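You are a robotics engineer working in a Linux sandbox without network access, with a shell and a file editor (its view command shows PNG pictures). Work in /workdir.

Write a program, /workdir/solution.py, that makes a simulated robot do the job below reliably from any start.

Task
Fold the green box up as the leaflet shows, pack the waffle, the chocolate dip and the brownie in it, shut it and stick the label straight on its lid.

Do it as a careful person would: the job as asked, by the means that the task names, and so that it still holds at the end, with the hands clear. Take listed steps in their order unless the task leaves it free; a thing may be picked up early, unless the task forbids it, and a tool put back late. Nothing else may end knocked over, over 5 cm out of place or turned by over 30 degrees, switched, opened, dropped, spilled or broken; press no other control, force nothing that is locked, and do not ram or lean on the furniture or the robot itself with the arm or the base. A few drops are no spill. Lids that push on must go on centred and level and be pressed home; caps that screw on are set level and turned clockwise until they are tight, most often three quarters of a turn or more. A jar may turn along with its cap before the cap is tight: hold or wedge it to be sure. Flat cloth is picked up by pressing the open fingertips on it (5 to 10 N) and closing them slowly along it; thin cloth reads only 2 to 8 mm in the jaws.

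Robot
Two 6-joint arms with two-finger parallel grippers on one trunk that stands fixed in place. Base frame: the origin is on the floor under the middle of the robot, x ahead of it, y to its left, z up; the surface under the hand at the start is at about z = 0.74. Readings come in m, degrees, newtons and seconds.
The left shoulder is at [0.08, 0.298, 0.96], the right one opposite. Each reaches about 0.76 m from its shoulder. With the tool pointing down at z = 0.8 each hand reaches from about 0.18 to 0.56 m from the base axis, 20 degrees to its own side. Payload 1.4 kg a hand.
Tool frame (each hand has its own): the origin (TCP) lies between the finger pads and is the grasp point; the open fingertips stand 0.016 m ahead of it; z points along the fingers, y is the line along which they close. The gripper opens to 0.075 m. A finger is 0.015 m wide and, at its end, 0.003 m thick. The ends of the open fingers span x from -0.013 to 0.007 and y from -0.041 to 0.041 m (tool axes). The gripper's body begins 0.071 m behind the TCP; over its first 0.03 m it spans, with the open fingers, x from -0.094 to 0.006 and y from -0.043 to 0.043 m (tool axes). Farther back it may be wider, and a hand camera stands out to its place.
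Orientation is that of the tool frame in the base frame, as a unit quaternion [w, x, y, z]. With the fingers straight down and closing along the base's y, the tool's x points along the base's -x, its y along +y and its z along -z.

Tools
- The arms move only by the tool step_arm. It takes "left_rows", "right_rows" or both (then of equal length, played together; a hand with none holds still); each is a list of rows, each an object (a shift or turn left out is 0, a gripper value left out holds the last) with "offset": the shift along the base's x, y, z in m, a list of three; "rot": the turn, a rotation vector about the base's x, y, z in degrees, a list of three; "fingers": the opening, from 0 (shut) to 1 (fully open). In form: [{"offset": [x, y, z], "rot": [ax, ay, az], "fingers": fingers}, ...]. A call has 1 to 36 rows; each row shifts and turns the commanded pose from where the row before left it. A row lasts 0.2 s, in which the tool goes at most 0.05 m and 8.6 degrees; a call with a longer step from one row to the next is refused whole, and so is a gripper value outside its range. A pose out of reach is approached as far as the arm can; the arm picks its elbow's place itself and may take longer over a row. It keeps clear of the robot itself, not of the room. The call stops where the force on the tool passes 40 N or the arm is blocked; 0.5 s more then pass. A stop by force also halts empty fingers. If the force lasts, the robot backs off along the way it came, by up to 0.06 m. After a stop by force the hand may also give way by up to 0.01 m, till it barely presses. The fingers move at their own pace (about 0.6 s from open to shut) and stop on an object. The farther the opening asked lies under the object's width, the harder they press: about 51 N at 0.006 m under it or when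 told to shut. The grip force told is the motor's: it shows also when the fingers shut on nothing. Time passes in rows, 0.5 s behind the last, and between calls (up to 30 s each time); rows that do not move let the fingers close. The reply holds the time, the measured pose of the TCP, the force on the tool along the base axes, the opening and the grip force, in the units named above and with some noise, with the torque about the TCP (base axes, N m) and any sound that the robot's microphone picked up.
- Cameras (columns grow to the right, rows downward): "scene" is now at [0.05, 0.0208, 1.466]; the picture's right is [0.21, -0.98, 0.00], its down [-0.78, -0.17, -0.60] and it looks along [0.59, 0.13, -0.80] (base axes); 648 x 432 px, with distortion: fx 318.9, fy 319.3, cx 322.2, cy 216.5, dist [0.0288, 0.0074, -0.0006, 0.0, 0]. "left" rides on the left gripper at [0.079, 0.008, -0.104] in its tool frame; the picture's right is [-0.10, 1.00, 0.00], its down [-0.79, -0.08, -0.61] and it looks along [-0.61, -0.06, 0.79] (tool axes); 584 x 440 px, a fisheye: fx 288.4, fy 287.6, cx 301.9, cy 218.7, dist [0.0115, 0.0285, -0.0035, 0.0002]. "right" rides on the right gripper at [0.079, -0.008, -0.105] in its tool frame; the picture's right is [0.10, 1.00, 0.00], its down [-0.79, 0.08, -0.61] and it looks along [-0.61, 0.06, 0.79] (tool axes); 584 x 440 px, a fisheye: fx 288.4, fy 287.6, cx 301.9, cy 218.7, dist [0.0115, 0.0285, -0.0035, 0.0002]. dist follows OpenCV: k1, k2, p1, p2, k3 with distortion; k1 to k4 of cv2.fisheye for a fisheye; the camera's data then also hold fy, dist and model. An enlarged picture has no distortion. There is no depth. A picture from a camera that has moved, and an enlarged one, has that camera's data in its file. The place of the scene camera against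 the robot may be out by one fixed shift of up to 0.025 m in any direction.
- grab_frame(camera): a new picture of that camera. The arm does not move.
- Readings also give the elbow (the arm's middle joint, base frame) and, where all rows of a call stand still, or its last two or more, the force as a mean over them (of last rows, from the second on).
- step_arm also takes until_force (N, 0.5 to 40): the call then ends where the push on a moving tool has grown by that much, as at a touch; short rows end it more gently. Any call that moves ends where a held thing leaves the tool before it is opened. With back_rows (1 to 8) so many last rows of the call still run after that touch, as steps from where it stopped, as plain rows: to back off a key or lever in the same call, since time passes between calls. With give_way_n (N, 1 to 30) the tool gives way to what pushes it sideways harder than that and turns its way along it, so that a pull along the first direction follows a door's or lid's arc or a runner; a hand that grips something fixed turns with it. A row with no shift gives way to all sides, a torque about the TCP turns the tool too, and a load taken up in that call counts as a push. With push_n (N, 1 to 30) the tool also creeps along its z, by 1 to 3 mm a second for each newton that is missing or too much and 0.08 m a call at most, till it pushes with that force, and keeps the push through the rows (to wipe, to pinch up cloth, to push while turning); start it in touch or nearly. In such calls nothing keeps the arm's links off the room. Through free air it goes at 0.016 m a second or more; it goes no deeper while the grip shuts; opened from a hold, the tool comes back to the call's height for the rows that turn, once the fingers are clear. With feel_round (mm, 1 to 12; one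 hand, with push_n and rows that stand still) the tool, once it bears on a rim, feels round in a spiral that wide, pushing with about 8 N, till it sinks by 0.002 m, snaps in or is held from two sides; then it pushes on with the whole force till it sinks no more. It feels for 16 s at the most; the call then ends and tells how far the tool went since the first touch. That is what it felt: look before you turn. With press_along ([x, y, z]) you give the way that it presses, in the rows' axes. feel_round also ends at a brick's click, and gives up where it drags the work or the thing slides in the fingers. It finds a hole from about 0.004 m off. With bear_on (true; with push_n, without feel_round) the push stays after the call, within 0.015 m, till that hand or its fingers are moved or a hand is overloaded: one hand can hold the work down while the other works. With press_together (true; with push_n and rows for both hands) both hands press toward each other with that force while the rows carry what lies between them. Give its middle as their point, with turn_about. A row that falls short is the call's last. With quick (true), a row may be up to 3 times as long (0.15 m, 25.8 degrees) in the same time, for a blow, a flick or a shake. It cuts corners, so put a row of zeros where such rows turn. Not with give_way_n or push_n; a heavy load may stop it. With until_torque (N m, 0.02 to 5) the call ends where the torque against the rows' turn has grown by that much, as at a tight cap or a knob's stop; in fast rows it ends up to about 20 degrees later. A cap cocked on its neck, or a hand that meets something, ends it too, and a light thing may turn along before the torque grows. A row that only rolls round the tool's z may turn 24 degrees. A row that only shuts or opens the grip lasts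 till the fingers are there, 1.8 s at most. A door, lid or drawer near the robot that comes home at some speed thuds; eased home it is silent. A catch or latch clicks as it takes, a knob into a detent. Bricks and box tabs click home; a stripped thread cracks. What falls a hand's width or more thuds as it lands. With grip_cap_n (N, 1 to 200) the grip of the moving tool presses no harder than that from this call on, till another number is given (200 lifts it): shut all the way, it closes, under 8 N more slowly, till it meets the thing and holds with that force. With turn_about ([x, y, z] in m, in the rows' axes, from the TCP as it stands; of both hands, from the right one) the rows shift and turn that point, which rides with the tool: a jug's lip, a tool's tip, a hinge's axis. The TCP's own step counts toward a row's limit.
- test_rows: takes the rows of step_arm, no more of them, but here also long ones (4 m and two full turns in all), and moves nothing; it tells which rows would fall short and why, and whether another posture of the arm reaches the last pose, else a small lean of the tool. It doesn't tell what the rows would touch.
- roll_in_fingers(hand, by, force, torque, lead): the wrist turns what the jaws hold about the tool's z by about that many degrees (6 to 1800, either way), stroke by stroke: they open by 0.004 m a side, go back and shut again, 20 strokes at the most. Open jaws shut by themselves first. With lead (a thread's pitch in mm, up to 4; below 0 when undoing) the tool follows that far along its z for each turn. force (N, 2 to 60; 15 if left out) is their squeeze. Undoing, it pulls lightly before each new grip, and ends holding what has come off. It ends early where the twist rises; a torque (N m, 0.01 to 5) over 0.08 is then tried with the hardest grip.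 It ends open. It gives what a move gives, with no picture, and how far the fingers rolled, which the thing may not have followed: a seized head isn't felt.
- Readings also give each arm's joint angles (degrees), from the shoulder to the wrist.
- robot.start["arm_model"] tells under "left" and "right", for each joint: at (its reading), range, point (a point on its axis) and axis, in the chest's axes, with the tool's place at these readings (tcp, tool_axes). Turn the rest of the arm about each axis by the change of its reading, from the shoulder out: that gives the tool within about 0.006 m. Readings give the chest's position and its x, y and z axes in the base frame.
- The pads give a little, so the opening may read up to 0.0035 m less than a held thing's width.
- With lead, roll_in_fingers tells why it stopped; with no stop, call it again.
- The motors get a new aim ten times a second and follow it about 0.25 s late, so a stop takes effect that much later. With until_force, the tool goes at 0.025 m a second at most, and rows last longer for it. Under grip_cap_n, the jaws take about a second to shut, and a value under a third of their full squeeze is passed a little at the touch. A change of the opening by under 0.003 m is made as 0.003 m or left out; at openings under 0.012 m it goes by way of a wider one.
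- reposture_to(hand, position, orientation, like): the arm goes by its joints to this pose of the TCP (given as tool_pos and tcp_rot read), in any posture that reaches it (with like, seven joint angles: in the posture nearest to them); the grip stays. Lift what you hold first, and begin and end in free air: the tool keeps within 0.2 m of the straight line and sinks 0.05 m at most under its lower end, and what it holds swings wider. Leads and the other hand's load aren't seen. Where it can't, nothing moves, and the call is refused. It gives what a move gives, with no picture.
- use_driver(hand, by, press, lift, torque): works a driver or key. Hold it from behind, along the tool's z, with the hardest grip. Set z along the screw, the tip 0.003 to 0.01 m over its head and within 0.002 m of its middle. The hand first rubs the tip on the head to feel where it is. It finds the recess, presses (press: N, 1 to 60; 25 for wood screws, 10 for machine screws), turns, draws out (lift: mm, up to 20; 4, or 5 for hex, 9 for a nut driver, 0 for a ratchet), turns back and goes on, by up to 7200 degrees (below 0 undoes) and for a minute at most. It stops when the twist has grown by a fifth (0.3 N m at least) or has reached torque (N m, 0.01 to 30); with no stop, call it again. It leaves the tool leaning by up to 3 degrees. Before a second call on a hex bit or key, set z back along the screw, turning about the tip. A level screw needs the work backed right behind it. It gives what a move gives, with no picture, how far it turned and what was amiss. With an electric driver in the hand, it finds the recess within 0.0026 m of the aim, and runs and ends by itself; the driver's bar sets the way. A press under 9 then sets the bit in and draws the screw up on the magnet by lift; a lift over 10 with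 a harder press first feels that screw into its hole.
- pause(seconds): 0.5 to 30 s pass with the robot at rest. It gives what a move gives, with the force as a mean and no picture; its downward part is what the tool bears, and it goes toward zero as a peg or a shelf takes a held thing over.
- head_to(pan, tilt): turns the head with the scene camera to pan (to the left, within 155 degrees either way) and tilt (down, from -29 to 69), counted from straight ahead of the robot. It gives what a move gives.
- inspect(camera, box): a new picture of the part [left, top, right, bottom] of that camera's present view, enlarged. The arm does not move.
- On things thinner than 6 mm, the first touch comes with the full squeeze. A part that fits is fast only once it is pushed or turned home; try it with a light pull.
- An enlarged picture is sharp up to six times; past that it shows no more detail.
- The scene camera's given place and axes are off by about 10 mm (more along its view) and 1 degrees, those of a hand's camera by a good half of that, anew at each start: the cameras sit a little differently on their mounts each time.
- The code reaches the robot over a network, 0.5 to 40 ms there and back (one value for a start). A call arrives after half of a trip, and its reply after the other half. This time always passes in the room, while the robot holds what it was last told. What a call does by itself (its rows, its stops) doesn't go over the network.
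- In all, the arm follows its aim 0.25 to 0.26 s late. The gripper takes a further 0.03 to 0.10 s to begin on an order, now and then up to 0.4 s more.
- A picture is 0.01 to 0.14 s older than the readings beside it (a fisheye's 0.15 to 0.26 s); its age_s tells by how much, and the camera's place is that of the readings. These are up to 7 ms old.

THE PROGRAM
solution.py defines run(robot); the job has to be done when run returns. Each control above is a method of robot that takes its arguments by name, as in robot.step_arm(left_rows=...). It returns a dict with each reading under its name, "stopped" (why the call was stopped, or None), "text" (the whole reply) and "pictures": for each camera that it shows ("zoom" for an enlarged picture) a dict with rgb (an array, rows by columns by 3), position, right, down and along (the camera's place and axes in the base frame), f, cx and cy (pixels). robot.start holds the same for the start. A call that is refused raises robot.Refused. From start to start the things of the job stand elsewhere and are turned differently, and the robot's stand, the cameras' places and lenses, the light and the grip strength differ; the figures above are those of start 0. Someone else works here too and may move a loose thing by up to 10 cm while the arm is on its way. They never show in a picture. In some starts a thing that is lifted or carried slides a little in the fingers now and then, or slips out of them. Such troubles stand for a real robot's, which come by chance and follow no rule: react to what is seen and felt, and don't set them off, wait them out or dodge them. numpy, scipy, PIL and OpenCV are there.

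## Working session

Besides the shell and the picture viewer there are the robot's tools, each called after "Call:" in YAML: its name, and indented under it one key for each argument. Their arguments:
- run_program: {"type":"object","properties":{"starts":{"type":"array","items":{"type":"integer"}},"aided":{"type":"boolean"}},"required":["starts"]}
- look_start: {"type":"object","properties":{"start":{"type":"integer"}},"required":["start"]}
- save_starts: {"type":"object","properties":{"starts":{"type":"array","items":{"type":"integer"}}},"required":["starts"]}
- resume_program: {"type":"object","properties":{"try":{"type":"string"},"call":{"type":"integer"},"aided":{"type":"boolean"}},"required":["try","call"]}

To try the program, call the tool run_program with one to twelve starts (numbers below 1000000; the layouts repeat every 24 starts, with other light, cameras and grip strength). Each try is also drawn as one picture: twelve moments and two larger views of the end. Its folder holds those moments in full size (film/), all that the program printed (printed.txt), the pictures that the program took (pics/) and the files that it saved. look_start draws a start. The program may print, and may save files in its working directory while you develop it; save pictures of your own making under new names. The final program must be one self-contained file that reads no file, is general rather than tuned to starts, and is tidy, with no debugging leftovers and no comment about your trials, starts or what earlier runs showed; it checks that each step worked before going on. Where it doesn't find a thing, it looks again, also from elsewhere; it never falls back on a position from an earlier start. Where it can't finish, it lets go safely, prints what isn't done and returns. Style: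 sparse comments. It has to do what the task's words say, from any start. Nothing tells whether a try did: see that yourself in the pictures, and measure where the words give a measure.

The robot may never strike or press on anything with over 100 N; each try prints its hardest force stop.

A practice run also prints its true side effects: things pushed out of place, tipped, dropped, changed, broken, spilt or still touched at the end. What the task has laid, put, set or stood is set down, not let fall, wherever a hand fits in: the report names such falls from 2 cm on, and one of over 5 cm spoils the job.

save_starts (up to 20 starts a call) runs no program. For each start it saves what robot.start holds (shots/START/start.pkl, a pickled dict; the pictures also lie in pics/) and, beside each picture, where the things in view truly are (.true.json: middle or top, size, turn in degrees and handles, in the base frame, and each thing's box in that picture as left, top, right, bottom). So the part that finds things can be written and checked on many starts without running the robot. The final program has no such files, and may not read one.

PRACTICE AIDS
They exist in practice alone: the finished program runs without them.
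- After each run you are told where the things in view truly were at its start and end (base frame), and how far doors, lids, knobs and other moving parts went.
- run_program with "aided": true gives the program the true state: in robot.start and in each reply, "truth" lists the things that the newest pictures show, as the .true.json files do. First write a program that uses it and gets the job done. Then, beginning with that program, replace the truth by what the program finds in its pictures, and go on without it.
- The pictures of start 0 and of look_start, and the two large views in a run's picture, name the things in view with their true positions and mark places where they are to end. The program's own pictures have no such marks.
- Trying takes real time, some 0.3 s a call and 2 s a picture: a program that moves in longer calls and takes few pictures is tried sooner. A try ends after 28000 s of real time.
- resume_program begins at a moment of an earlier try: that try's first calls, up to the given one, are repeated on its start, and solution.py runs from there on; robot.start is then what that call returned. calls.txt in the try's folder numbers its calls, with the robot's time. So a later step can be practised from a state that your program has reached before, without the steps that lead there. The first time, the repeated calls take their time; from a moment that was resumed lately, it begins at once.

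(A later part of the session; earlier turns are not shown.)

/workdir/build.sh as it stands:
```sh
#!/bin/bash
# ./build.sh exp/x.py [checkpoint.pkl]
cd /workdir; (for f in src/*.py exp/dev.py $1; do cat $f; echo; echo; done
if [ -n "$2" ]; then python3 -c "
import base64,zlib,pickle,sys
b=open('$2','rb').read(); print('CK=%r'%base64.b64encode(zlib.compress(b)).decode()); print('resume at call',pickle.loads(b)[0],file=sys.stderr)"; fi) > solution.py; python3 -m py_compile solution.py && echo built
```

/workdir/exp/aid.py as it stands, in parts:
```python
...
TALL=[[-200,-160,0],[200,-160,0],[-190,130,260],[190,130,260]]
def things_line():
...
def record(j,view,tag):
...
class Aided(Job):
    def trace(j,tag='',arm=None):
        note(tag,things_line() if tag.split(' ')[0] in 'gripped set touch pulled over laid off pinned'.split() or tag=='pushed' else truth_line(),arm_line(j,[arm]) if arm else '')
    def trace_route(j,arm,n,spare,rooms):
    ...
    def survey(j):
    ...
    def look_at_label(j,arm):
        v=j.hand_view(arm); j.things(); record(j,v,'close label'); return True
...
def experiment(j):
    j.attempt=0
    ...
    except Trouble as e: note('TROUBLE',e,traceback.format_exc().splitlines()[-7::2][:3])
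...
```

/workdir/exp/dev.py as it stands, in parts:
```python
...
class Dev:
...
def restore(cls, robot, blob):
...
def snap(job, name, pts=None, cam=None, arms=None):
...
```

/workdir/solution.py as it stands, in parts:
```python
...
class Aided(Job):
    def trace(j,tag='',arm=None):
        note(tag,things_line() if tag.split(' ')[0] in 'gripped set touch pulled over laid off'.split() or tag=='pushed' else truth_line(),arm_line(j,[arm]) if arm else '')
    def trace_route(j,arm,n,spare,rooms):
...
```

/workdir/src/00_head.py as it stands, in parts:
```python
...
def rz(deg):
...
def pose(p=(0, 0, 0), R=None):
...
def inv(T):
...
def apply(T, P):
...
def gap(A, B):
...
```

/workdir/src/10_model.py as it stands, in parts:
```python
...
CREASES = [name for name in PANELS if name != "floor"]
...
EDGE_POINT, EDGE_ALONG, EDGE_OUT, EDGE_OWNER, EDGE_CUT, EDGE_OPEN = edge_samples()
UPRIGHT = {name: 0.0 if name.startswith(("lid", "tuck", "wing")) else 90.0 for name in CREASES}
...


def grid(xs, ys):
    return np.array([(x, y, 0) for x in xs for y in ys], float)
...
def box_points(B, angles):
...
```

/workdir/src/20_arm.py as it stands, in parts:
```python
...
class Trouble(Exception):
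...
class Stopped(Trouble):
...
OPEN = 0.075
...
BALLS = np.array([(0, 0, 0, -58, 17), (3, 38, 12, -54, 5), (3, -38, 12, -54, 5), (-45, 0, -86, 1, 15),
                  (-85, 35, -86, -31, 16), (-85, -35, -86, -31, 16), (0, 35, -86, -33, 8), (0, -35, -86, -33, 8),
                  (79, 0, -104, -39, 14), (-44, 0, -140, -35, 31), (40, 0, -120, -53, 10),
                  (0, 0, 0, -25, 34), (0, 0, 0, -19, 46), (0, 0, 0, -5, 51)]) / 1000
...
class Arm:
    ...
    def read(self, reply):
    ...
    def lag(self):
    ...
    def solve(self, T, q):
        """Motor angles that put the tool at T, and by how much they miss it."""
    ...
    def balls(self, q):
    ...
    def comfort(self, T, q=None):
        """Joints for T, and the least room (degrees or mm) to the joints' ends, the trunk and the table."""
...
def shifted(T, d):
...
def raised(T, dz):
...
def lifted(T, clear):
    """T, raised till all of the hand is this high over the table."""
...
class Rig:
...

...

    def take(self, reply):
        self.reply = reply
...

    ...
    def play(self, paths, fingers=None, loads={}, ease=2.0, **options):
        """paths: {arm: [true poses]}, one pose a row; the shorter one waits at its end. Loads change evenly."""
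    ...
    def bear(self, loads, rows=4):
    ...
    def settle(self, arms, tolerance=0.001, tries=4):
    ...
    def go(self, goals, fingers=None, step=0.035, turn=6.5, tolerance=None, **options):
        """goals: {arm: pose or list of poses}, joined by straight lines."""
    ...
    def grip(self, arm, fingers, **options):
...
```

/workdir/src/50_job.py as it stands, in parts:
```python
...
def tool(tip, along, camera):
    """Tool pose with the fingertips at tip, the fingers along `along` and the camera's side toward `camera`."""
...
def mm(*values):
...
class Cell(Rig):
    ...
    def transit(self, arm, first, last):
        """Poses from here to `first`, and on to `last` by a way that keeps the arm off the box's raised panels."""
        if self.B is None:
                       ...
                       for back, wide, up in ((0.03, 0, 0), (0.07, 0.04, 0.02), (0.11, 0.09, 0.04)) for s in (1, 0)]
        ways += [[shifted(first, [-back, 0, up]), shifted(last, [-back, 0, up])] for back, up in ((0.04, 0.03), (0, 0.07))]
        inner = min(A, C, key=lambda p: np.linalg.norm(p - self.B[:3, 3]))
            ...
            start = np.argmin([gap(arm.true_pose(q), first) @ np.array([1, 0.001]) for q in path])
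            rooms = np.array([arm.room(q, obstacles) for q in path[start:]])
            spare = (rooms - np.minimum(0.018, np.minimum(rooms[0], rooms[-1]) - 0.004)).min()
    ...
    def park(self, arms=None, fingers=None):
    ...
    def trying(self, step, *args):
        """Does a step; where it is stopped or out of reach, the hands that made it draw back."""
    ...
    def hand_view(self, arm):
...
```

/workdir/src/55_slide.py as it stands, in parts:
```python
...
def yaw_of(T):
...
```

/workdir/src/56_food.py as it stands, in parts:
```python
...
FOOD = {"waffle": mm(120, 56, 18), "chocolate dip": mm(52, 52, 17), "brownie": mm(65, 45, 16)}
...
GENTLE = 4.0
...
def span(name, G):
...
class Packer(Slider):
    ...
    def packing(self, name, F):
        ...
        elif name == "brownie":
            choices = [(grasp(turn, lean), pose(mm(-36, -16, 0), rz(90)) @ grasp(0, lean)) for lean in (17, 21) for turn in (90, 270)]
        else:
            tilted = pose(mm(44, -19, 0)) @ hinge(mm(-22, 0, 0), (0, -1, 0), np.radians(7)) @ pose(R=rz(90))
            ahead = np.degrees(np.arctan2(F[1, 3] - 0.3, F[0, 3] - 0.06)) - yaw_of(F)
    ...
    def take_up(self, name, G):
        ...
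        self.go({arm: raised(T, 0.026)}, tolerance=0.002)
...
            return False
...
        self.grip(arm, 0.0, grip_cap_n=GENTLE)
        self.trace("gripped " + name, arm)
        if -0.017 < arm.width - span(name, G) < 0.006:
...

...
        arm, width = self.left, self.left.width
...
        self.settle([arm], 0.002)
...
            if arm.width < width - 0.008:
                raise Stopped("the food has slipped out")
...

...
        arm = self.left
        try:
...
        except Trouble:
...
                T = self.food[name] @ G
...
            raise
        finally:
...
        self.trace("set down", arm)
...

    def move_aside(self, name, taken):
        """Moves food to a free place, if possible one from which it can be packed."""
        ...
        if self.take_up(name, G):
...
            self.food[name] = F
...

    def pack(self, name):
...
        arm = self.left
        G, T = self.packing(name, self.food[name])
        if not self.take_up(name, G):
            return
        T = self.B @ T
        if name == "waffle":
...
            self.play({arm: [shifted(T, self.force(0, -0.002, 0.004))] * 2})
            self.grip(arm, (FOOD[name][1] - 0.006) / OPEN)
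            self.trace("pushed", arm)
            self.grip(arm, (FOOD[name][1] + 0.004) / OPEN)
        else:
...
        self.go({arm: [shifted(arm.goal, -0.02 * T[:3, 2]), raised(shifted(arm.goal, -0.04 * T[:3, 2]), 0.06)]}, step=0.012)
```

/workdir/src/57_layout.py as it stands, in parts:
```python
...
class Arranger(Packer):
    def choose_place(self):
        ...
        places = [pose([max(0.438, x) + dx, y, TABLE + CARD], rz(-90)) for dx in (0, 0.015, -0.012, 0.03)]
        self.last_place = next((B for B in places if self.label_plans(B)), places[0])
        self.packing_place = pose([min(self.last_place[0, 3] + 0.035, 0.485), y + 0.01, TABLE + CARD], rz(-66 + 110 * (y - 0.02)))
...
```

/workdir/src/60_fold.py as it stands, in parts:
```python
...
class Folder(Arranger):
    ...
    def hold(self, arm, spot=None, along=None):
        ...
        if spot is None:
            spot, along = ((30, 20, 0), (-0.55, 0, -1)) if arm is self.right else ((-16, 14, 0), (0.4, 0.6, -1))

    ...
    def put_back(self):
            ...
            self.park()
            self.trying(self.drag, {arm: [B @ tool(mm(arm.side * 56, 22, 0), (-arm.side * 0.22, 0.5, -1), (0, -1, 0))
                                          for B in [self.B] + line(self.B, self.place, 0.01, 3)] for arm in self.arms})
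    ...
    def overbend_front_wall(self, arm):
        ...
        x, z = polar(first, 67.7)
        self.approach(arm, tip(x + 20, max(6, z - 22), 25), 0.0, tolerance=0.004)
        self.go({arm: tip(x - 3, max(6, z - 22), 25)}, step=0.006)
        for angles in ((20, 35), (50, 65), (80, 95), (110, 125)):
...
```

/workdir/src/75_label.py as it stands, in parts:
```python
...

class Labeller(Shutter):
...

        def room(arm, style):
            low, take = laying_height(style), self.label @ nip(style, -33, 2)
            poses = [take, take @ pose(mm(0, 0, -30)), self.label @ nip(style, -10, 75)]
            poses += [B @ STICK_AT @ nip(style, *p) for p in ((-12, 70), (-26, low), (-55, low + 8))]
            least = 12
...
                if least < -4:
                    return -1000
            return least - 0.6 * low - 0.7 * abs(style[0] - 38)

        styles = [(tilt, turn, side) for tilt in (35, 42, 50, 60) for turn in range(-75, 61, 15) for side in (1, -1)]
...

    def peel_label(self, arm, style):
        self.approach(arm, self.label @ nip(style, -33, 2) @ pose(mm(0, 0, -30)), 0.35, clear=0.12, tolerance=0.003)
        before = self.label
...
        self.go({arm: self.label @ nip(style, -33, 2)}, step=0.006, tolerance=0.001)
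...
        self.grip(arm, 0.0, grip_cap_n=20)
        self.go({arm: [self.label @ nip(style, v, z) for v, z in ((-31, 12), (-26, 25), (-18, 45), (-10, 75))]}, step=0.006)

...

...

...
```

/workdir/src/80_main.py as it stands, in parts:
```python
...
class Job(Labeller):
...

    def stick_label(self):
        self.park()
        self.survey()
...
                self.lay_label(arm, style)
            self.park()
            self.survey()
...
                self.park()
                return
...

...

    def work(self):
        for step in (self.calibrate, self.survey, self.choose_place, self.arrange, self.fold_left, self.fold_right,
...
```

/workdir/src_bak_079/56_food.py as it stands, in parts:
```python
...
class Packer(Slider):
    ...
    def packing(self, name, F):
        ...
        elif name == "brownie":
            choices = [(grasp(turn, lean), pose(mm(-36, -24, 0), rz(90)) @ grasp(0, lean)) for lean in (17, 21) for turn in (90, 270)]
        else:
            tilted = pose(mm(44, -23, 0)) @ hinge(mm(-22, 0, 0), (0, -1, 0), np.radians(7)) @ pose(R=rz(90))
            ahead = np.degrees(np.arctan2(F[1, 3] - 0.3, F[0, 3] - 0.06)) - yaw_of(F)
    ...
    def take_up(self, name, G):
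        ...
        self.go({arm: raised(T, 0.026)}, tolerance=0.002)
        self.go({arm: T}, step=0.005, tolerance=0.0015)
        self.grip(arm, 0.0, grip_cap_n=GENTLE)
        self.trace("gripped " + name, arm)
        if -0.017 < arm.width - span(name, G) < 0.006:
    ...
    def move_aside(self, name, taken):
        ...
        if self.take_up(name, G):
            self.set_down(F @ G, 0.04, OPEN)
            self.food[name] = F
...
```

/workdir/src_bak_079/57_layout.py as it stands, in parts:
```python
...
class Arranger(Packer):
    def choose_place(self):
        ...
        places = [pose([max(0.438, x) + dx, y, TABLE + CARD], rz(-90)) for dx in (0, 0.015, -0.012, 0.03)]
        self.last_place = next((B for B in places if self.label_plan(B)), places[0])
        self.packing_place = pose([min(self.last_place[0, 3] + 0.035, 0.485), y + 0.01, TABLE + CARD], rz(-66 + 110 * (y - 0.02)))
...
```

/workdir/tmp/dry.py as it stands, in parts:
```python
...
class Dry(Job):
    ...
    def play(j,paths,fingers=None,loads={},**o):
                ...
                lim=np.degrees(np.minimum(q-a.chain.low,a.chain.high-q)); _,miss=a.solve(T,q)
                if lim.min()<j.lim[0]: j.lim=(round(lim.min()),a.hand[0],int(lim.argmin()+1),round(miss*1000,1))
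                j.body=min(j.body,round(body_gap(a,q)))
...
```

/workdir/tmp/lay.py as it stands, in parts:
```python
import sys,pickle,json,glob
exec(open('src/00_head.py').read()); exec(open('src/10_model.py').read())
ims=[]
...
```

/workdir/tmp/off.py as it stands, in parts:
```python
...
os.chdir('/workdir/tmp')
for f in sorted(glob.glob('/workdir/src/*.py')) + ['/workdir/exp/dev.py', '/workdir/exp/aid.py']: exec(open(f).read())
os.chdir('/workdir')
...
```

```bash
cd /workdir && python3 - <<'EOF'
import re
def sub(path, a, b, n=1):
    s=open(path).read(); assert s.count(a)>=1, (path,a[:50]); open(path,'w').write(s.replace(a,b,n))
# fold fixes
sub('src/60_fold.py','((-22, 14, 0), (0.45, 0.6, -1))','((-16, 14, 0), (0.4, 0.6, -1))')
sub('src/60_fold.py','tool(mm(arm.side * 58, 14, 0), (-arm.side * 0.3, 0.6, -1), (0, -1, 0))','tool(mm(arm.side * 56, 22, 0), (-arm.side * 0.22, 0.5, -1), (0, -1, 0))')
# food
sub('src/56_food.py','''pose(mm(-36, -24, 0), rz(90))''','''pose(mm(-36, -16, 0), rz(90))''')
sub('src/56_food.py','''tilted = pose(mm(44, -23, 0))''','''tilted = pose(mm(44, -19, 0))''')
sub('src/56_food.py','''        self.go({arm: T}, step=0.005, tolerance=0.0015)
        self.grip(arm, 0.0, grip_cap_n=GENTLE)
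''','''        self.go({arm: [raised(T, 0.004)]}, step=0.005, tolerance=0.0015)
        if arm.lag[2] < -0.005:
            return False
        self.go({arm: [raised(T, -0.005)] * 2}, step=0.003)
        T = raised(T, np.clip(0.003 - 0.005 - arm.lag[2], -0.002, 0.006))
        self.go({arm: T}, step=0.003, tolerance=0.0015)
        self.grip(arm, 0.0, grip_cap_n=GENTLE)
''')
s=open('src/56_food.py').read()
a=s.index('    def set_down('); b=s.index('    def move_aside(')
s=s[:a]+'''    def carry(self, path, clear):
        """Carries the food over to the first of these poses of the hand, and slowly through the others."""
        arm, width = self.left, self.left.width
        self.play({arm: self.transit(arm, lifted(arm.goal, clear), lifted(path[0], clear))})
        self.settle([arm], 0.002)
        for T in path:
            if arm.width < width - 0.008:
                raise Stopped("the food has slipped out")
            self.go({arm: T}, step=0.012 if T is path[0] else 0.005, tolerance=0.002)

    def set_down(self, name, G, path, clear, opening):
        """Lets the food go at the end of this path; if it can't get there, where it was taken from."""
        arm = self.left
        try:
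            self.carry(path, clear)
        except Trouble:
            if arm.width > span(name, G) - 0.02:
                T = self.food[name] @ G
                self.carry([raised(T, 0.02), T], clear)
            raise
        finally:
            arm.cargo = arm.cargo[:0]
        self.trace("set down", arm)
        self.grip(arm, min(1.0, (arm.width + opening) / OPEN))

'''+s[b:]
s=s.replace("self.set_down(F @ G, 0.04, OPEN)","self.set_down(name, G, [raised(F @ G, 0.02), F @ G], 0.04, OPEN)")
a=s.index('    def pack(self')
s=s[:a]+'''    def pack(self, name):
        """Lowers the food in front of its place, then pushes it back, which leaves room for the tuck flap."""
        arm = self.left
        G, T = self.packing(name, self.food[name])
        if not self.take_up(name, G):
            return
        T = self.B @ T
        if name == "waffle":
            self.set_down(name, G, [shifted(T, self.force(0, v, z) / 1000) for v, z in ((-20, 80), (-5, 22), (0, 0))], 0.095, 0.008)
            self.play({arm: [shifted(T, self.force(0, -0.002, 0.004))] * 2})
            self.grip(arm, (FOOD[name][1] - 0.006) / OPEN)
            self.trace("pushed", arm)
            self.grip(arm, (FOOD[name][1] + 0.004) / OPEN)
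        else:
            path = [shifted(T, self.force(0, v, z) / 1000) for v, z in ((-3, 75), (-11, 26), (-10, 4), (0, 1))]
            self.set_down(name, G, path, 0.095, span(name, G) + 0.008 - arm.width)
        self.go({arm: [shifted(arm.goal, -0.02 * T[:3, 2]), raised(shifted(arm.goal, -0.04 * T[:3, 2]), 0.06)]}, step=0.012)
'''
open('src/56_food.py','w').write(s)

# arms apart
sub('src/20_arm.py','''    def take(self, reply):''','''    def apart(self, joints):
        """The room between the two arms, with these joints for either."""
        left, right = (arm.balls(joints.get(arm, arm.aim)) for arm in self.arms)
        return (np.linalg.norm(left[:, None] - right, axis=-1) - BALLS[:, 4, None] - BALLS[:, 4]).min()

    def take(self, reply):''')
sub('src/10_model.py','''for name in CREASES}


def grid''','''for name in CREASES}
SHUT = dict.fromkeys(CREASES, 90.0)


def grid''')

s=open('src/75_label.py').read()
a=s.index('class Labeller')
s=s[:a]+'''class Labeller(Shutter):
    def label_plans(self, B):
        """Arms, and pinches that they can make both at the feeder and on the lid of a box at B, the best first."""
        box = cKDTree(box_points(B, SHUT))

        def room(arm, style):
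            low, take = laying_height(style), self.label @ nip(style, -33, 2)
            poses = [take, take @ pose(mm(0, 0, -30)), self.label @ nip(style, -10, 75)]
            poses += [B @ STICK_AT @ nip(style, *p) for p in ((-12, 70), (-26, low), (-55, low + 8))]
            least = 12
            for k, T in enumerate(poses):
                q, ease = arm.comfort(T)
                least = min(least, ease, 1000 * arm.room(q, box).min() - 14 if k < 2 else least)
                if least < -4:
                    return -1000
            return least - 0.6 * low - 0.7 * abs(style[0] - 38)

        styles = [(tilt, turn, side) for tilt in (35, 42, 50, 60) for turn in range(-75, 61, 15) for side in (1, -1)]
        rated = sorted(((room(arm, style), arm, style) for arm in self.arms for style in styles), key=lambda r: -r[0])
        return [(arm, style) for rating, arm, style in rated if rating > -500]

    def peel_label(self, arm, style):
        self.approach(arm, self.label @ nip(style, -33, 2) @ pose(mm(0, 0, -30)), 0.35, clear=0.12, tolerance=0.003)
        before = self.label
        if not self.look_at_label(arm) or gap(before, self.label)[0] > 0.015:
            raise Trouble("the label is not where it was seen")
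        self.go({arm: self.label @ nip(style, -33, 2)}, step=0.006, tolerance=0.001)
        if np.linalg.norm(arm.lag) > 0.006:
            raise Stopped("the jaws don't get to the label")
        self.grip(arm, 0.0, grip_cap_n=20)
        self.go({arm: [self.label @ nip(style, v, z) for v, z in ((-31, 12), (-26, 25), (-18, 45), (-10, 75))]}, step=0.006)

    def pinning(self, arm, point):
        """A pose in which this arm's fingertips press on a point, as far as can be from the other arm."""
        def room(T):
            q, ease = arm.comfort(T)
            return min(ease, 1000 * self.apart({arm: q}) - 8, 1000 * self.apart({arm: arm.solve(raised(T, 0.05), q)[0]}) - 8, 15) - 10 * (1 + T[2, 2])

        return max((tool(point, self.force(-arm.side * out, ahead, -1), self.force(*camera)) for out in (0.3, 0.6, 0.9, 1.3)
                    for ahead in (-0.6, -0.3, 0, 0.3) for camera in ((0, -1, 0), (arm.side, -1, 0), (arm.side, 0, 0), (-arm.side, -1, 0))), key=room)

    def lay_label(self, arm, style):
        """Touches the far end down and unrolls the label; the other hand pins it while the fingers are drawn off its glue."""
        low, F, other = laying_height(style), self.B @ STICK_AT, self.other(arm)
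        free = 0.078 * np.array(polar(style[0] + 5, 1000))

        def tip(z):
            return F @ nip(style, np.interp(z, [10, free[1] - 10, free[1]], [-33, 38 - free[0], 45 - free[0]]), z)

        self.approach(arm, tip(free[1] + 12), None, clear=0.12, tolerance=0.001)
        self.trace("over", arm)
        self.go({arm: [tip(z) for z in np.linspace(free[1], low, 6)]}, step=0.004, tolerance=0.001)
        self.trace("laid", arm)
        self.trying(self.press_on, other, self.pinning(other, apply(F, mm(0, 22, 0))))
        self.trace("pinned", other)
        self.play({arm: [raised(tip(low), 0.003)] * 3}, 0.13, grip_cap_n=200)
        self.go({arm: F @ nip(style, -62, low + 6)}, step=0.004)
        self.trace("off", arm)
        self.go({arm: raised(arm.goal @ pose(mm(0, 0, -20)), 0.04)})
        self.let_go(other, 0.05)

    def press_on(self, arm, T):
        self.approach(arm, raised(T, 0.004), 0.0, clear=LID_TOP + 0.03, tolerance=None)
        self.go({arm: T}, step=0.004, loads={arm: [0, 0, -3]})
        self.bear({arm: [0, 0, -7]}, 3)

    def rub_label(self, arm):
        for u, v in ((0, 30), (0, 0), (-15, -33), (15, -33)):
            self.press_on(arm, self.label @ tool(mm(u, v, 0), (-0.3, 0.15, -1), (0, -1, 0)))
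            self.let_go(arm, 0.025)
'''
open('src/75_label.py','w').write(s)
sub('src/57_layout.py','if self.label_plan(B))','if self.label_plans(B))')
s=open('src/80_main.py').read()
a=s.index('    def stick_label'); b=s.index('    def work(')
s=s[:a]+'''    def stick_label(self):
        self.park()
        self.survey()
        for attempt in range(6):
            plans = self.label_plans(self.B) or [(self.right, (42, 45, 1))]
            arm, style = plans[attempt // 2 * 2 % len(plans)]
            note("label plan", arm.hand, style, len(plans))
            if self.trying(self.peel_label, arm, style) and self.holds_label(arm):
                self.lay_label(arm, style)
            self.park()
            self.survey()
            if self.label_on_lid():
                self.trying(self.rub_label, self.right)
                self.park()
                return
        raise Trouble("the label is not on the lid")

    def label_on_lid(self):
        u, v, z = apply(inv(self.B), self.label[:3, 3])
        return abs(u) < 0.09 and abs(v) < 0.05 and z < LID_TOP + 0.02

'''+s[b:]
open('src/80_main.py','w').write(s)
sub('exp/aid.py','''def experiment(j):''','''    def holds_label(j,arm):
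        v=j.hand_view(arm); record(j,v,'held label'); note('held',things_line()); return 'label' in Dev.truth and Dev.truth['label']['centre'][2]>0.825
def experiment(j):''')
sub('exp/aid.py',"'gripped set touch pulled over laid off'","'gripped set touch pulled over laid off pinned'")
sub('exp/aid.py',"    snap(j,'end',TALL,arms=[])","    j.survey(); snap(j,'end',TALL,arms=[])")
EOF
cat > tmp/t23.py <<'EOF'
exec(open('/workdir/tmp/dry.py').read())
import time
for run in ('079_start0','079_start2','079_start3','079_start6','079_start9','079_start13','079_start16','079_start19'):
    j=restore(Dry,None,open('runs/%s/ck_arrange.pkl'%run,'rb').read()); t=time.time(); j.choose_place()
    p=j.label_plans(j.last_place); print(run,np.round(j.last_place[:2,3]*1000),np.round(j.label[:2,3]*1000),round(yaw_of(j.label)),len(p),[(a.hand[0],s) for a,s in p[:3]],round(time.time()-t,1))
    if p:
        j.B=j.last_place; j.angles=dict(SHUT); j.look_at_label=lambda a:True
        j.rows,j.lim,j.body,j.between,j.check,j.hits=0,(99,),99,99,None,set(); j.park()
        j.do('peel_label',*p[0]); j.do('lay_label',*p[0]); j.do('park')
EOF
python3 tmp/t23.py 2>&1 | cut -c1-200
```

```text
079_start0 [438.  20.] [ 400. -281.] -84 25 [('l', (42, -30, 1)), ('l', (35, -30, 1)), ('r', (42, 60, 1))] 4.3
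  peel_label           rows  49 lim (11, 'l', 4, np.float64(0.0)) body 24 arms 99 hull (99,)  
  lay_label            rows  86 lim (11, 'r', 4, np.float64(0.0)) body 63 arms 7 hull (48, 'r', 4, 'lid')  
  park                 rows  22 lim (4, 'r', 4, np.float64(0.0)) body 38 arms 45 hull (99,)  
079_start2 [438.  20.] [ 391. -422.] -121 15 [('r', (35, -30, -1)), ('r', (42, -30, -1)), ('r', (50, -15, -1))] 5.7
  peel_label           rows  43 lim (9, 'r', 4, np.float64(0.0)) body 67 arms 99 hull (99,)  
  lay_label            rows  77 lim (0, 'r', 4, np.float64(4.3)) body 69 arms -21 hull (28, 'r', 1, 'outerL')  
  park                 rows  19 lim (2, 'r', 4, np.float64(0.0)) body 41 arms 47 hull (99,)  
079_start3 [438.  20.] [ 322. -375.] -101 6 [('l', (60, -60, 1)), ('l', (60, -75, 1)), ('l', (50, -75, 1))] 4.1
  peel_label           rows  52 lim (10, 'l', 4, np.float64(0.0)) body 12 arms 91 hull (99,)  
  lay_label            rows  90 lim (8, 'r', 4, np.float64(0.0)) body 63 arms -3 hull (11, 'l', 8, 'outerL')  
  park                 rows  23 lim (8, 'r', 4, np.float64(0.0)) body 55 arms 47 hull (87, 'l', 8, 'topL')  
079_start6 [438.  22.] [ 300. -200.] -96 5 [('l', (60, -75, 1)), ('l', (60, -60, 1)), ('l', (60, -30, 1))] 2.7
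  peel_label           rows  53 lim (10, 'l', 4, np.float64(0.0)) body 0 arms 99 hull (26, 'l', 8, 'front')  
  lay_label            rows  84 lim (12, 'r', 4, np.float64(0.0)) body 74 arms 7 hull (7, 'l', 8, 'outerL')  
  park                 rows  25 lim (10, 'l', 4, np.float64(0.0)) body 53 arms 51 hull (57, 'l', 8, 'topL')  
079_start9 [438.  20.] [ 550. -436.] -96 24 [('r', (42, -15, -1)), ('r', (42, 0, -1)), ('r', (42, 15, -1))] 6.4
  peel_label           rows  46 lim (9, 'r', 4, np.float64(0.0)) body 99 arms 99 hull (99,)  
  lay_label            rows  86 lim (10, 'l', 4, np.float64(0.0)) body 86 arms -4 hull (53, 'r', 1, 'front')  
  park                 rows  19 lim (9, 'r', 4, np.float64(0.0)) body 40 arms 34 hull (99,)  
079_start13 [438.  20.] [ 437. -294.] -92 34 [('r', (35, -30, -1)), ('l', (35, -30, 1)), ('l', (42, -30, 1))] 4.5
  peel_label           rows  46 lim (9, 'r', 4, np.float64(0.0)) body 76 arms 99 hull (68, 'r', 1, 'outerR')  
  lay_label            rows  83 lim (1, 'r', 4, np.float64(0.0)) body 77 arms -2 hull (22, 'r', 1, 'outerL')  
  park                 rows  19 lim (3, 'r', 4, np.float64(0.0)) body 46 arms 48 hull (99,)  
079_start16 [438.  20.] [ 324. -262.] -102 10 [('l', (50, -60, 1)), ('r', (35, -30, -1)), ('l', (60, -45, 1))] 3.6
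  peel_label           rows  54 lim (9, 'l', 4, np.float64(0.0)) body 1 arms 99 hull (36, 'l', 8, 'outerR')  
  lay_label            rows  82 lim (7, 'r', 4, np.float64(0.0)) body 50 arms 3 hull (4, 'l', 8, 'topL')  
  park                 rows  23 lim (7, 'r', 4, np.float64(0.0)) body 41 arms 48 hull (82, 'l', 8, 'topL')  
079_start19 [438.  20.] [ 520. -448.] -98 23 [('r', (35, -30, -1)), ('r', (42, 15, -1)), ('r', (42, -15, -1))] 6.4
  peel_label           rows  46 lim (11, 'r', 4, np.float64(0.0)) body 99 arms 99 hull (99,)  
  lay_label            rows  84 lim (1, 'r', 4, np.float64(0.0)) body 73 arms -16 hull (27, 'r', 1, 'outerL')  
  park                 rows  19 lim (4, 'r', 4, np.float64(0.0)) body 39 arms 13 hull (99,)  
```

```bash
cd /workdir && python3 tmp/t22.py 2>&1 | cut -c1-170 | head -70
```

```text
0.422 0.05
  hold                 rows  32 lim (8, 'r', 4, np.float64(0.0)) body 73 arms 99 hull (61, 'r', 0, 'back')  
  overbend_front_wall  rows  83 lim (8, 'l', 4, np.float64(0.0)) body 1 arms 20 hull (75, 'l', 5, 'front')  
  park                 rows  19 lim (8, 'l', 4, np.float64(0.0)) body 60 arms 86 hull (99,)  
  let_go               rows   7 lim (36, 'r', 4, np.float64(0.0)) body 99 arms 99 hull (23, 'r', 8, 'front')  
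  park                 rows  16 lim (8, 'r', 4, np.float64(0.0)) body 78 arms 99 hull (99,)  
  hold                 rows  30 lim (8, 'l', 4, np.float64(0.0)) body 61 arms 99 hull (9, 'l', 5, 'fearL')  l:f+/table l:f-/table
  right_front_wall     rows  41 lim (8, 'r', 4, np.float64(0.0)) body 32 arms 44 hull (62, 'r', 8, 'innerR')  
  park                 rows  20 lim (8, 'r', 4, np.float64(0.0)) body 33 arms 49 hull (99,)  
     gap 4 row 0 18 24 [array([ 62., -39.,  72.])] (np.int64(12), np.int64(5))
     gap 4 row 0 19 24 [array([ 62., -39.,  67.])] (np.int64(12), np.int64(5))
     gap 4 row 0 20 24 [array([ 62., -39.,  62.])] (np.int64(12), np.int64(5))
     gap 5 row 0 21 24 [array([ 62., -39.,  57.])] (np.int64(12), np.int64(5))
     gap 6 row 0 22 24 [array([ 62., -39.,  52.])] (np.int64(12), np.int64(5))
     gap 5 row 30 2 7 [array([ 62., -39.,  57.])] (np.int64(12), np.int64(5))
     gap 4 row 30 3 7 [array([ 62., -39.,  67.])] (np.int64(12), np.int64(5))
     gap 4 row 30 4 7 [array([ 62., -39.,  77.])] (np.int64(12), np.int64(5))
     gap 6 row 30 5 7 [array([ 62., -39.,  87.])] (np.int64(12), np.int64(5))
  right_front_wall     rows  37 lim (8, 'r', 4, np.float64(0.0)) body 66 arms 4 hull (40, 'r', 8, 'innerR')  
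  park                 rows  19 lim (8, 'r', 4, np.float64(0.0)) body 68 arms 25 hull (99,)  
  let_go               rows   7 lim (54, 'l', 3, np.float64(0.0)) body 99 arms 99 hull (10, 'l', 5, 'fearL')  
  park                 rows  14 lim (8, 'l', 4, np.float64(0.0)) body 62 arms 99 hull (99,)  
  put_back             rows  57 lim (8, 'l', 4, np.float64(0.0)) body 62 arms 28 hull (4, 'l', 5, 'front')  
  hold                 rows  32 lim (8, 'r', 4, np.float64(0.0)) body 55 arms 99 hull (9, 'r', 4, 'front')  r:f+/table r:f-/table
  raise_back_wall      rows  69 lim (8, 'l', 4, np.float64(0.0)) body 92 arms 25 hull (9, 'r', 4, 'front')  r:f+/table r:f-/table
  park                 rows  15 lim (8, 'r', 4, np.float64(0.0)) body 45 arms 43 hull (72, 'r', 1, 'tuck')  
     gap 6 row 60 9 10 [array([89., 18., 20.])] (np.int64(12), np.int64(12))
     gap 6 row 70 0 2 [array([89., 18., 20.]), array([-88.,  26.,  38.])] (np.int64(12), np.int64(12))
     gap 6 row 70 1 2 [array([89., 18., 20.]), array([-88.,  26.,  38.])] (np.int64(12), np.int64(12))
  roll_side            rows 112 lim (8, 'r', 4, np.float64(0.0)) body 70 arms 6 hull (10, 'r', 4, 'innerR')  
  release              rows   8 lim (45, 'l', 3, np.float64(0.0)) body 82 arms 51 hull (18, 'l', 20, 'tuck')  
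  park                 rows  12 lim (8, 'l', 4, np.float64(0.0)) body 50 arms 73 hull (66, 'l', 0, 'tuck')  
  roll_side            rows 110 lim (8, 'l', 4, np.float64(0.0)) body 84 arms 27 hull (5, 'l', 5, 'innerL')  
  release              rows   9 lim (32, 'l', 3, np.float64(0.0)) body 67 arms 70 hull (15, 'l', 9, 'front')  
  park                 rows  12 lim (8, 'l', 4, np.float64(0.0)) body 45 arms 88 hull (92, 'l', 0, 'tuck')  
0.44 0.06
  hold                 rows  32 lim (8, 'r', 4, np.float64(0.0)) body 76 arms 99 hull (61, 'r', 0, 'back')  
  overbend_front_wall  rows  83 lim (8, 'l', 4, np.float64(0.0)) body 18 arms 20 hull (75, 'l', 5, 'front')  
  park                 rows  19 lim (8, 'l', 4, np.float64(0.0)) body 67 arms 86 hull (99,)  
  let_go               rows   7 lim (31, 'r', 4, np.float64(0.0)) body 99 arms 99 hull (23, 'r', 8, 'front')  
  park                 rows  16 lim (8, 'r', 4, np.float64(0.0)) body 80 arms 99 hull (99,)  
  hold                 rows  30 lim (8, 'l', 4, np.float64(0.0)) body 67 arms 99 hull (9, 'l', 5, 'fearL')  l:f+/table l:f-/table
  right_front_wall     rows  41 lim (8, 'r', 4, np.float64(0.0)) body 37 arms 45 hull (62, 'r', 8, 'innerR')  
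  park                 rows  20 lim (8, 'r', 4, np.float64(0.0)) body 39 arms 47 hull (99,)  
     gap 5 row 0 18 24 [array([ 62., -39.,  72.])] (np.int64(12), np.int64(5))
     gap 5 row 0 19 24 [array([ 62., -39.,  67.])] (np.int64(12), np.int64(5))
     gap 6 row 0 20 24 [array([ 62., -39.,  62.])] (np.int64(12), np.int64(5))
     gap 6 row 0 21 24 [array([ 62., -39.,  57.])] (np.int64(12), np.int64(5))
     gap 6 row 30 2 7 [array([ 62., -39.,  57.])] (np.int64(12), np.int64(5))
     gap 5 row 30 3 7 [array([ 62., -39.,  67.])] (np.int64(12), np.int64(5))
     gap 5 row 30 4 7 [array([ 62., -39.,  77.])] (np.int64(12), np.int64(5))
     gap 7 row 30 5 7 [array([ 62., -39.,  87.])] (np.int64(12), np.int64(5))
  right_front_wall     rows  37 lim (8, 'r', 4, np.float64(0.0)) body 69 arms 5 hull (40, 'r', 8, 'innerR')  
  park                 rows  19 lim (8, 'r', 4, np.float64(0.0)) body 71 arms 26 hull (99,)  
  let_go               rows   7 lim (57, 'l', 3, np.float64(0.0)) body 99 arms 99 hull (10, 'l', 5, 'fearL')  
  park                 rows  14 lim (8, 'l', 4, np.float64(0.0)) body 67 arms 99 hull (99,)  
  put_back             rows  58 lim (8, 'l', 4, np.float64(0.0)) body 66 arms 28 hull (4, 'l', 5, 'front')  
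  hold                 rows  33 lim (8, 'r', 4, np.float64(0.0)) body 58 arms 99 hull (9, 'r', 4, 'front')  r:f+/table r:f-/table
  raise_back_wall      rows  72 lim (8, 'l', 4, np.float64(0.0)) body 94 arms 24 hull (9, 'r', 4, 'front')  r:f+/table r:f-/table
  park                 rows  16 lim (8, 'r', 4, np.float64(0.0)) body 50 arms 45 hull (72, 'r', 1, 'tuck')  
  roll_side            rows 112 lim (8, 'r', 4, np.float64(0.0)) body 74 arms 8 hull (10, 'r', 4, 'innerR')  
  release              rows   9 lim (47, 'l', 3, np.float64(0.0)) body 99 arms 53 hull (18, 'l', 20, 'tuck')  
  park                 rows  12 lim (8, 'l', 4, np.float64(0.0)) body 56 arms 73 hull (66, 'l', 0, 'tuck')  
  roll_side            rows 110 lim (8, 'l', 4, np.float64(0.0)) body 89 arms 29 hull (5, 'l', 5, 'innerL')  
  release              rows   9 lim (34, 'l', 3, np.float64(0.0)) body 80 arms 72 hull (15, 'l', 9, 'front')  
  park                 rows  12 lim (8, 'l', 4, np.float64(0.0)) body 53 arms 88 hull (92, 'l', 0, 'tuck')  
0.422 0.125
  hold                 rows  34 lim (8, 'r', 4, np.float64(0.0)) body 69 arms 99 hull (62, 'r', 0, 'back')  
  overbend_front_wall  rows  83 lim (8, 'l', 4, np.float64(0.0)) body -1 arms 19 hull (73, 'l', 5, 'front')  
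  park                 rows  19 lim (8, 'l', 4, np.float64(0.0)) body 74 arms 96 hull (99,)  
```

```bash
cd /workdir && grep -n -A4 "def overbend_front_wall" src_bak_079/60_fold.py | tail -2; cat > tmp/t24.py <<'EOF'
exec(open('/workdir/tmp/dry.py').read())
for x,y in ((.422,.05),(.413,.05),(.422,.125)):
    j=fresh(x,y); L=j.left; s=-1
    for u,side in ((30,0),(42,.2)):
        print(x,y,u,side,[round(body_gap(L,L.comfort(j.at((s*u,-61.6-85,6),(-s*side,tan(lean),-1),(s,0,0)))[0])) for lean in (25,21,18,15)],[round(body_gap(L,L.comfort(j.at((s*u,-61.6-51,18),(-s*side,tan(lean),-1),(s,0,0)))[0])) for lean in (24,)])
EOF
python3 tmp/t24.py
```

```text
131-        def tip(x, z, lean):
132-            return self.at((s * 40, -61.6 - x, z), (0, tan(lean), -1), (s, 0, 0))
0.422 0.05 30 0 [6, 11, 16, 20] [41]
0.422 0.05 42 0.2 [0, 6, 11, 16] [36]
0.413 0.05 30 0 [-3, 2, 7, 11] [32]
0.413 0.05 42 0.2 [-9, -2, 2, 7] [27]
0.422 0.125 30 0 [5, 10, 14, 19] [40]
0.422 0.125 42 0.2 [-1, 5, 10, 15] [34]
```

```bash
cd /workdir && python3 - <<'EOF'
def sub(path, a, b, n=1):
    s=open(path).read(); assert s.count(a)>=1, (path,a[:50]); open(path,'w').write(s.replace(a,b,n))
sub('src/60_fold.py','tip(x + 20, max(6, z - 22), 25)','tip(x + 18, max(6, z - 22), 19)')
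sub('src/60_fold.py','tip(x - 3, max(6, z - 22), 25)','tip(x - 3, max(6, z - 22), 24)')
s=open('src/75_label.py').read()
a=s.index('    def pinning('); b=s.index('    def lay_label(')
s=s[:a]+'''    def pinnings(self, arm, B):
        """Poses, with the joints for them, in which this arm's fingertips can press on the label's far half."""
        poses = [B @ STICK_AT @ tool(mm(-arm.side * -6, 24, 0), (-arm.side * out, ahead, -1), camera) for out in (0.3, 0.6, 0.9, 1.3)
                 for ahead in (-0.6, -0.3, 0, 0.3) for camera in ((0, -1, 0), (arm.side, -1, 0), (arm.side, 0, 0), (-arm.side, -1, 0))]
        return [(T, q, arm.solve(raised(T, 0.05), q)[0]) for T in poses for q, ease in [arm.comfort(T)] if ease > 4]

    def pinning(self, arm, joints, choices):
        """Of these pinnings, the one that stays farthest from the arm that lays the label, and by how much (mm)."""
        return max(((1000 * min(self.apart({arm: a, self.other(arm): b}) for a in qs for b in joints), T) for T, *qs in choices),
                   key=lambda c: min(c[0], 25) - 10 * c[1][2, 2], default=(-1000, None))

'''+s[b:]
s=s.replace('mm(-arm.side * -6, 24, 0)','mm(arm.side * 6, 24, 0)')
s=s.replace('''        box = cKDTree(box_points(B, SHUT))
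''','''        box, pinnings = cKDTree(box_points(B, SHUT)), {arm: self.pinnings(self.other(arm), B) for arm in self.arms}
''')
s=s.replace('''            least = 12
''','''            least, joints = 12, []
''').replace('''                if least < -4:
                    return -1000
            return least - 0.6 * low - 0.7 * abs(style[0] - 38)
''','''                joints.append(q)
                if least < -4:
                    return -1000, None
            apart, T = self.pinning(self.other(arm), joints[-2:], pinnings[arm])
            return min(least, apart - 6) - 0.6 * low - 0.7 * abs(style[0] - 38), T
''').replace('''rated = sorted(((room(arm, style), arm, style) for''','''rated = sorted(((*room(arm, style), arm, style) for''').replace('''return [(arm, style) for rating, arm, style in rated if rating > -500]''','''return [(arm, style, pin) for rating, pin, arm, style in rated if rating > -500]''')
s=s.replace('''"""Arms, and pinches that they can make both at the feeder and on the lid of a box at B, the best first."""''','''"""An arm, a pinch that it can make both at the feeder and on a box at B, and the other hand's pose; the best first."""''')
s=s.replace('def lay_label(self, arm, style):','def lay_label(self, arm, style, pin):').replace('self.pinning(other, apply(F, mm(0, 22, 0))))','pin)')
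s=s.replace('((-12, 70), (-26, low), (-55, low + 8))','((-12, 70), (-26, low), (-62, low + 6))')
open('src/75_label.py','w').write(s)
sub('src/80_main.py','''            plans = self.label_plans(self.B) or [(self.right, (42, 45, 1))]
            arm, style = plans[attempt // 2 * 2 % len(plans)]
''','''            plans = self.label_plans(self.B)
            if not plans:
                raise Trouble("the label is out of reach")
            arm, style, pin = plans[attempt // 2 * 2 % len(plans)]
''')
sub('src/80_main.py','self.lay_label(arm, style)','self.lay_label(arm, style, pin)')
EOF
sed -i 's/for a,s in p\[:3\]/for a,s,_ in p[:3]/; s/j.do(.peel_label.,\*p\[0\])/j.do("peel_label",*p[0][:2])/; s/; j.do(.park.)$//' tmp/t23.py; sed -i 's/j.lim=(round(lim.min()),a.hand\[0\],int(lim.argmin()+1),round(miss\*1000,1))/j.lim=(round(lim.min()),a.hand[0],int(lim.argmin()+1),round(miss*1000))/' tmp/dry.py; python3 tmp/t23.py 2>&1 | cut -c1-200
```

```text
079_start0 [438.  20.] [ 400. -281.] -84 24 [('l', (42, -30, 1)), ('l', (35, -30, 1)), ('r', (42, 60, 1))] 8.6
  peel_label           rows  49 lim (11, 'l', 4, 0) body 24 arms 99 hull (99,)  
  lay_label            rows  86 lim (11, 'r', 4, 0) body 63 arms 17 hull (40, 'r', 4, 'outerR')  
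079_start2 [438.  20.] [ 391. -422.] -121 14 [('r', (35, -30, -1)), ('r', (42, -30, -1)), ('r', (42, -15, -1))] 9.2
  peel_label           rows  43 lim (9, 'r', 4, 0) body 67 arms 99 hull (99,)  
  lay_label            rows  77 lim (0, 'r', 4, 4) body 69 arms -18 hull (28, 'r', 1, 'outerL')  
079_start3 [438.  20.] [ 322. -375.] -101 6 [('l', (60, -60, 1)), ('l', (60, -75, 1)), ('l', (50, -75, 1))] 7.3
  peel_label           rows  52 lim (10, 'l', 4, 0) body 12 arms 91 hull (99,)  
  lay_label            rows  86 lim (0, 'r', 4, 12) body 63 arms 7 hull (11, 'l', 8, 'outerL')  
079_start6 [438.  22.] [ 300. -200.] -96 5 [('l', (60, -75, 1)), ('l', (60, -60, 1)), ('l', (60, -30, 1))] 5.5
  peel_label           rows  53 lim (10, 'l', 4, 0) body 0 arms 99 hull (26, 'l', 8, 'front')  
  lay_label            rows  84 lim (12, 'r', 4, 0) body 74 arms 14 hull (7, 'l', 8, 'outerL')  
079_start9 [438.  20.] [ 550. -436.] -96 24 [('r', (35, 15, -1)), ('r', (35, 0, -1)), ('r', (35, -15, -1))] 10.9
  peel_label           rows  48 lim (9, 'r', 4, 0) body 84 arms 99 hull (99,)  
  lay_label            rows  76 lim (10, 'l', 4, 0) body 60 arms 0 hull (45, 'l', 5, 'lid')  
079_start13 [438.  20.] [ 437. -294.] -92 33 [('r', (35, -30, -1)), ('l', (42, -30, 1)), ('l', (35, -30, 1))] 9.6
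  peel_label           rows  46 lim (9, 'r', 4, 0) body 76 arms 99 hull (68, 'r', 1, 'outerR')  
  lay_label            rows  83 lim (1, 'r', 4, 0) body 77 arms -11 hull (22, 'r', 1, 'outerL')  
079_start16 [438.  20.] [ 324. -262.] -102 10 [('r', (35, -30, -1)), ('l', (50, -60, 1)), ('l', (60, -45, 1))] 6.7
  peel_label           rows  45 lim (7, 'r', 4, 0) body 6 arms 99 hull (91, 'r', 20, 'front')  
  lay_label            rows  82 lim (0, 'r', 4, 12) body 48 arms -2 hull (26, 'r', 1, 'outerL')  
079_start19 [438.  20.] [ 520. -448.] -98 22 [('r', (35, -30, -1)), ('r', (42, 15, -1)), ('r', (42, -15, -1))] 10.5
  peel_label           rows  46 lim (11, 'r', 4, 0) body 99 arms 99 hull (99,)  
  lay_label            rows  84 lim (1, 'r', 4, 0) body 73 arms -11 hull (12, 'l', 1, 'outerL')  
```

```bash
cd /workdir && python3 - <<'EOF'
def sub(path, a, b, n=1):
    s=open(path).read(); assert s.count(a)>=1, (path,a[:50]); open(path,'w').write(s.replace(a,b,n))
sub('src/75_label.py','''        self.go({arm: raised(arm.goal @ pose(mm(0, 0, -20)), 0.04)})
        self.let_go(other, 0.05)
''','''        self.let_go(other, 0.025)
        self.go({other: shifted(other.goal, self.force(other.side * 0.08, 0, 0.02))})
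''')
EOF
sed -i 's/j.look_at_label=lambda a:True/j.look_at_label=lambda a:True; j.warn=0/' tmp/t23.py; python3 tmp/t23.py 2>&1 | grep -v peel | cut -c1-160 | head -50
```

```text
079_start0 [438.  20.] [ 400. -281.] -84 24 [('l', (42, -30, 1)), ('l', (35, -30, 1)), ('r', (42, 60, 1))] 8.6
  lay_label            rows  86 lim (11, 'r', 4, 0) body 63 arms 17 hull (40, 'r', 4, 'outerR')  
079_start2 [438.  20.] [ 391. -422.] -121 14 [('r', (35, -30, -1)), ('r', (42, -30, -1)), ('r', (42, -15, -1))] 9.3
     gap -6 row 32 7 21 [array([-219.,  -86.,  168.])] (np.int64(2), np.int64(12))
     gap -8 row 32 8 21 [array([-186.,  -70.,  158.])] (np.int64(2), np.int64(12))
     gap -18 row 32 10 21 [array([-120.,  -38.,  140.])] (np.int64(0), np.int64(5))
     gap -2 row 32 13 21 [array([-20.,   9., 113.])] (np.int64(2), np.int64(2))
  lay_label            rows  77 lim (6, 'r', 4, 0) body 72 arms -18 hull (28, 'r', 1, 'outerL')  
079_start3 [438.  20.] [ 322. -375.] -101 6 [('l', (60, -60, 1)), ('l', (60, -75, 1)), ('l', (50, -75, 1))] 6.9
  lay_label            rows  86 lim (3, 'r', 4, 0) body 66 arms 7 hull (11, 'l', 8, 'outerL')  
079_start6 [438.  22.] [ 300. -200.] -96 5 [('l', (60, -75, 1)), ('l', (60, -60, 1)), ('l', (60, -30, 1))] 5.6
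  lay_label            rows  84 lim (12, 'r', 4, 0) body 84 arms 14 hull (7, 'l', 8, 'outerL')  
079_start9 [438.  20.] [ 550. -436.] -96 24 [('r', (35, 15, -1)), ('r', (35, 0, -1)), ('r', (35, -15, -1))] 10.8
  lay_label            rows  76 lim (10, 'l', 4, 0) body 65 arms 0 hull (45, 'l', 5, 'lid')  
079_start13 [438.  20.] [ 437. -294.] -92 33 [('r', (35, -30, -1)), ('l', (42, -30, 1)), ('l', (35, -30, 1))] 9.5
     gap -8 row 38 10 21 [array([-119.,  -39.,  140.])] (np.int64(0), np.int64(5))
     gap -11 row 38 11 21 [array([-86., -23., 131.])] (np.int64(1), np.int64(5))
  lay_label            rows  83 lim (8, 'r', 4, 0) body 80 arms -11 hull (22, 'r', 1, 'outerL')  
079_start16 [438.  20.] [ 324. -262.] -102 10 [('r', (35, -30, -1)), ('l', (50, -60, 1)), ('l', (60, -45, 1))] 6.7
     gap -2 row 38 14 20 [array([14., 24., 97.])] (np.int64(2), np.int64(0))
     gap -2 row 38 15 20 [array([14., 24., 92.])] (np.int64(2), np.int64(0))
     gap -2 row 38 16 20 [array([14., 24., 87.])] (np.int64(2), np.int64(0))
  lay_label            rows  82 lim (3, 'r', 4, 0) body 48 arms -2 hull (26, 'r', 1, 'outerL')  
079_start19 [438.  20.] [ 520. -448.] -98 22 [('r', (35, -30, -1)), ('r', (42, 15, -1)), ('r', (42, -15, -1))] 10.5
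     gap -11 row 39 10 21 [array([-118.,  -40.,  145.])] (np.int64(0), np.int64(5))
     gap -1 row 39 11 21 [array([-85., -24., 136.])] (np.int64(0), np.int64(5))
  lay_label            rows  84 lim (8, 'r', 4, 0) body 73 arms -11 hull (12, 'l', 1, 'outerL')  
```

```bash
cd /workdir && python3 - <<'EOF'
def sub(path, a, b, n=1):
    s=open(path).read(); assert s.count(a)>=1, (path,a[:50]); open(path,'w').write(s.replace(a,b,n))
sub('src/75_label.py','mm(arm.side * 6, 24, 0)','mm(arm.side * 6, 29, 0)')
sub('src/50_job.py','''for back, up in ((0.04, 0.03), (0, 0.07))]''','''for back, up in ((0.04, 0.03), (0, 0.07), (-0.05, 0))]
        ways += [[shifted(last, [ahead, -arm.side * 0.12, 0])] for ahead in (0, 0.05)]''')
sub('src/50_job.py','''np.array([arm.room(q, obstacles) for q in path[start:]])''','''np.array([np.r_[arm.room(q, obstacles), self.apart({arm: q}) + 0.01] for q in path[start:]])''')
sub('src/50_job.py','keeps the arm off the box\'s raised panels.','keeps the arm off the box and the other arm.')
EOF
python3 tmp/t23.py 2>&1 | grep -v peel | cut -c1-160 | head -50; python3 tmp/t22.py 2>&1 | grep -c route;  python3 tmp/t22.py 2>&1 | grep route | head
```

```text
079_start0 [438.  20.] [ 400. -281.] -84 24 [('l', (42, -30, 1)), ('l', (35, -30, 1)), ('r', (42, 60, 1))] 8.3
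  lay_label            rows  88 lim (7, 'r', 4, 0) body 63 arms 20 hull (43, 'r', 0, 'outerR')  
079_start2 [438.  20.] [ 391. -422.] -121 14 [('r', (35, -30, -1)), ('r', (42, -30, -1)), ('r', (50, -15, -1))] 9.4
     route left via 8 spare 14 least 32
  lay_label            rows  81 lim (5, 'l', 4, 0) body 72 arms 20 hull (28, 'r', 1, 'outerL')  
079_start3 [438.  20.] [ 322. -375.] -101 6 [('l', (60, -60, 1)), ('l', (60, -75, 1)), ('l', (50, -75, 1))] 7.2
  lay_label            rows  87 lim (5, 'r', 4, 0) body 66 arms 10 hull (11, 'l', 8, 'outerL')  
079_start6 [438.  22.] [ 300. -200.] -96 5 [('l', (60, -75, 1)), ('l', (60, -60, 1)), ('l', (60, -30, 1))] 5.6
  lay_label            rows  84 lim (12, 'r', 4, 0) body 84 arms 16 hull (7, 'l', 8, 'outerL')  
079_start9 [438.  20.] [ 550. -436.] -96 24 [('r', (35, 15, -1)), ('r', (35, -15, -1)), ('r', (35, 0, -1))] 10.7
  lay_label            rows  76 lim (10, 'l', 4, 0) body 65 arms 3 hull (45, 'l', 5, 'lid')  
079_start13 [438.  20.] [ 437. -294.] -92 33 [('r', (35, -30, -1)), ('l', (42, -30, 1)), ('l', (35, -30, 1))] 10.0
     route left via 8 spare 14 least 32
  lay_label            rows  86 lim (3, 'l', 4, 0) body 80 arms 23 hull (12, 'l', 3, 'lid')  
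079_start16 [438.  20.] [ 324. -262.] -102 10 [('r', (35, -30, -1)), ('l', (50, -60, 1)), ('l', (60, -45, 1))] 7.0
     route left via 8 spare 6 least 24
  lay_label            rows  87 lim (2, 'l', 4, 0) body 48 arms 14 hull (18, 'l', 1, 'lid')  
079_start19 [438.  20.] [ 520. -448.] -98 22 [('r', (35, -30, -1)), ('r', (42, 15, -1)), ('r', (42, -15, -1))] 10.9
     route left via 6 spare 0 least 18
  lay_label            rows  88 lim (2, 'l', 4, 0) body 73 arms 8 hull (16, 'l', 1, 'outerL')  
0
```

```bash
cd /workdir && cp -r src src_bak_080 && cat exp/from.py && ./build.sh exp/aid.py
```

```text
FROM='shut_lid'
built
```

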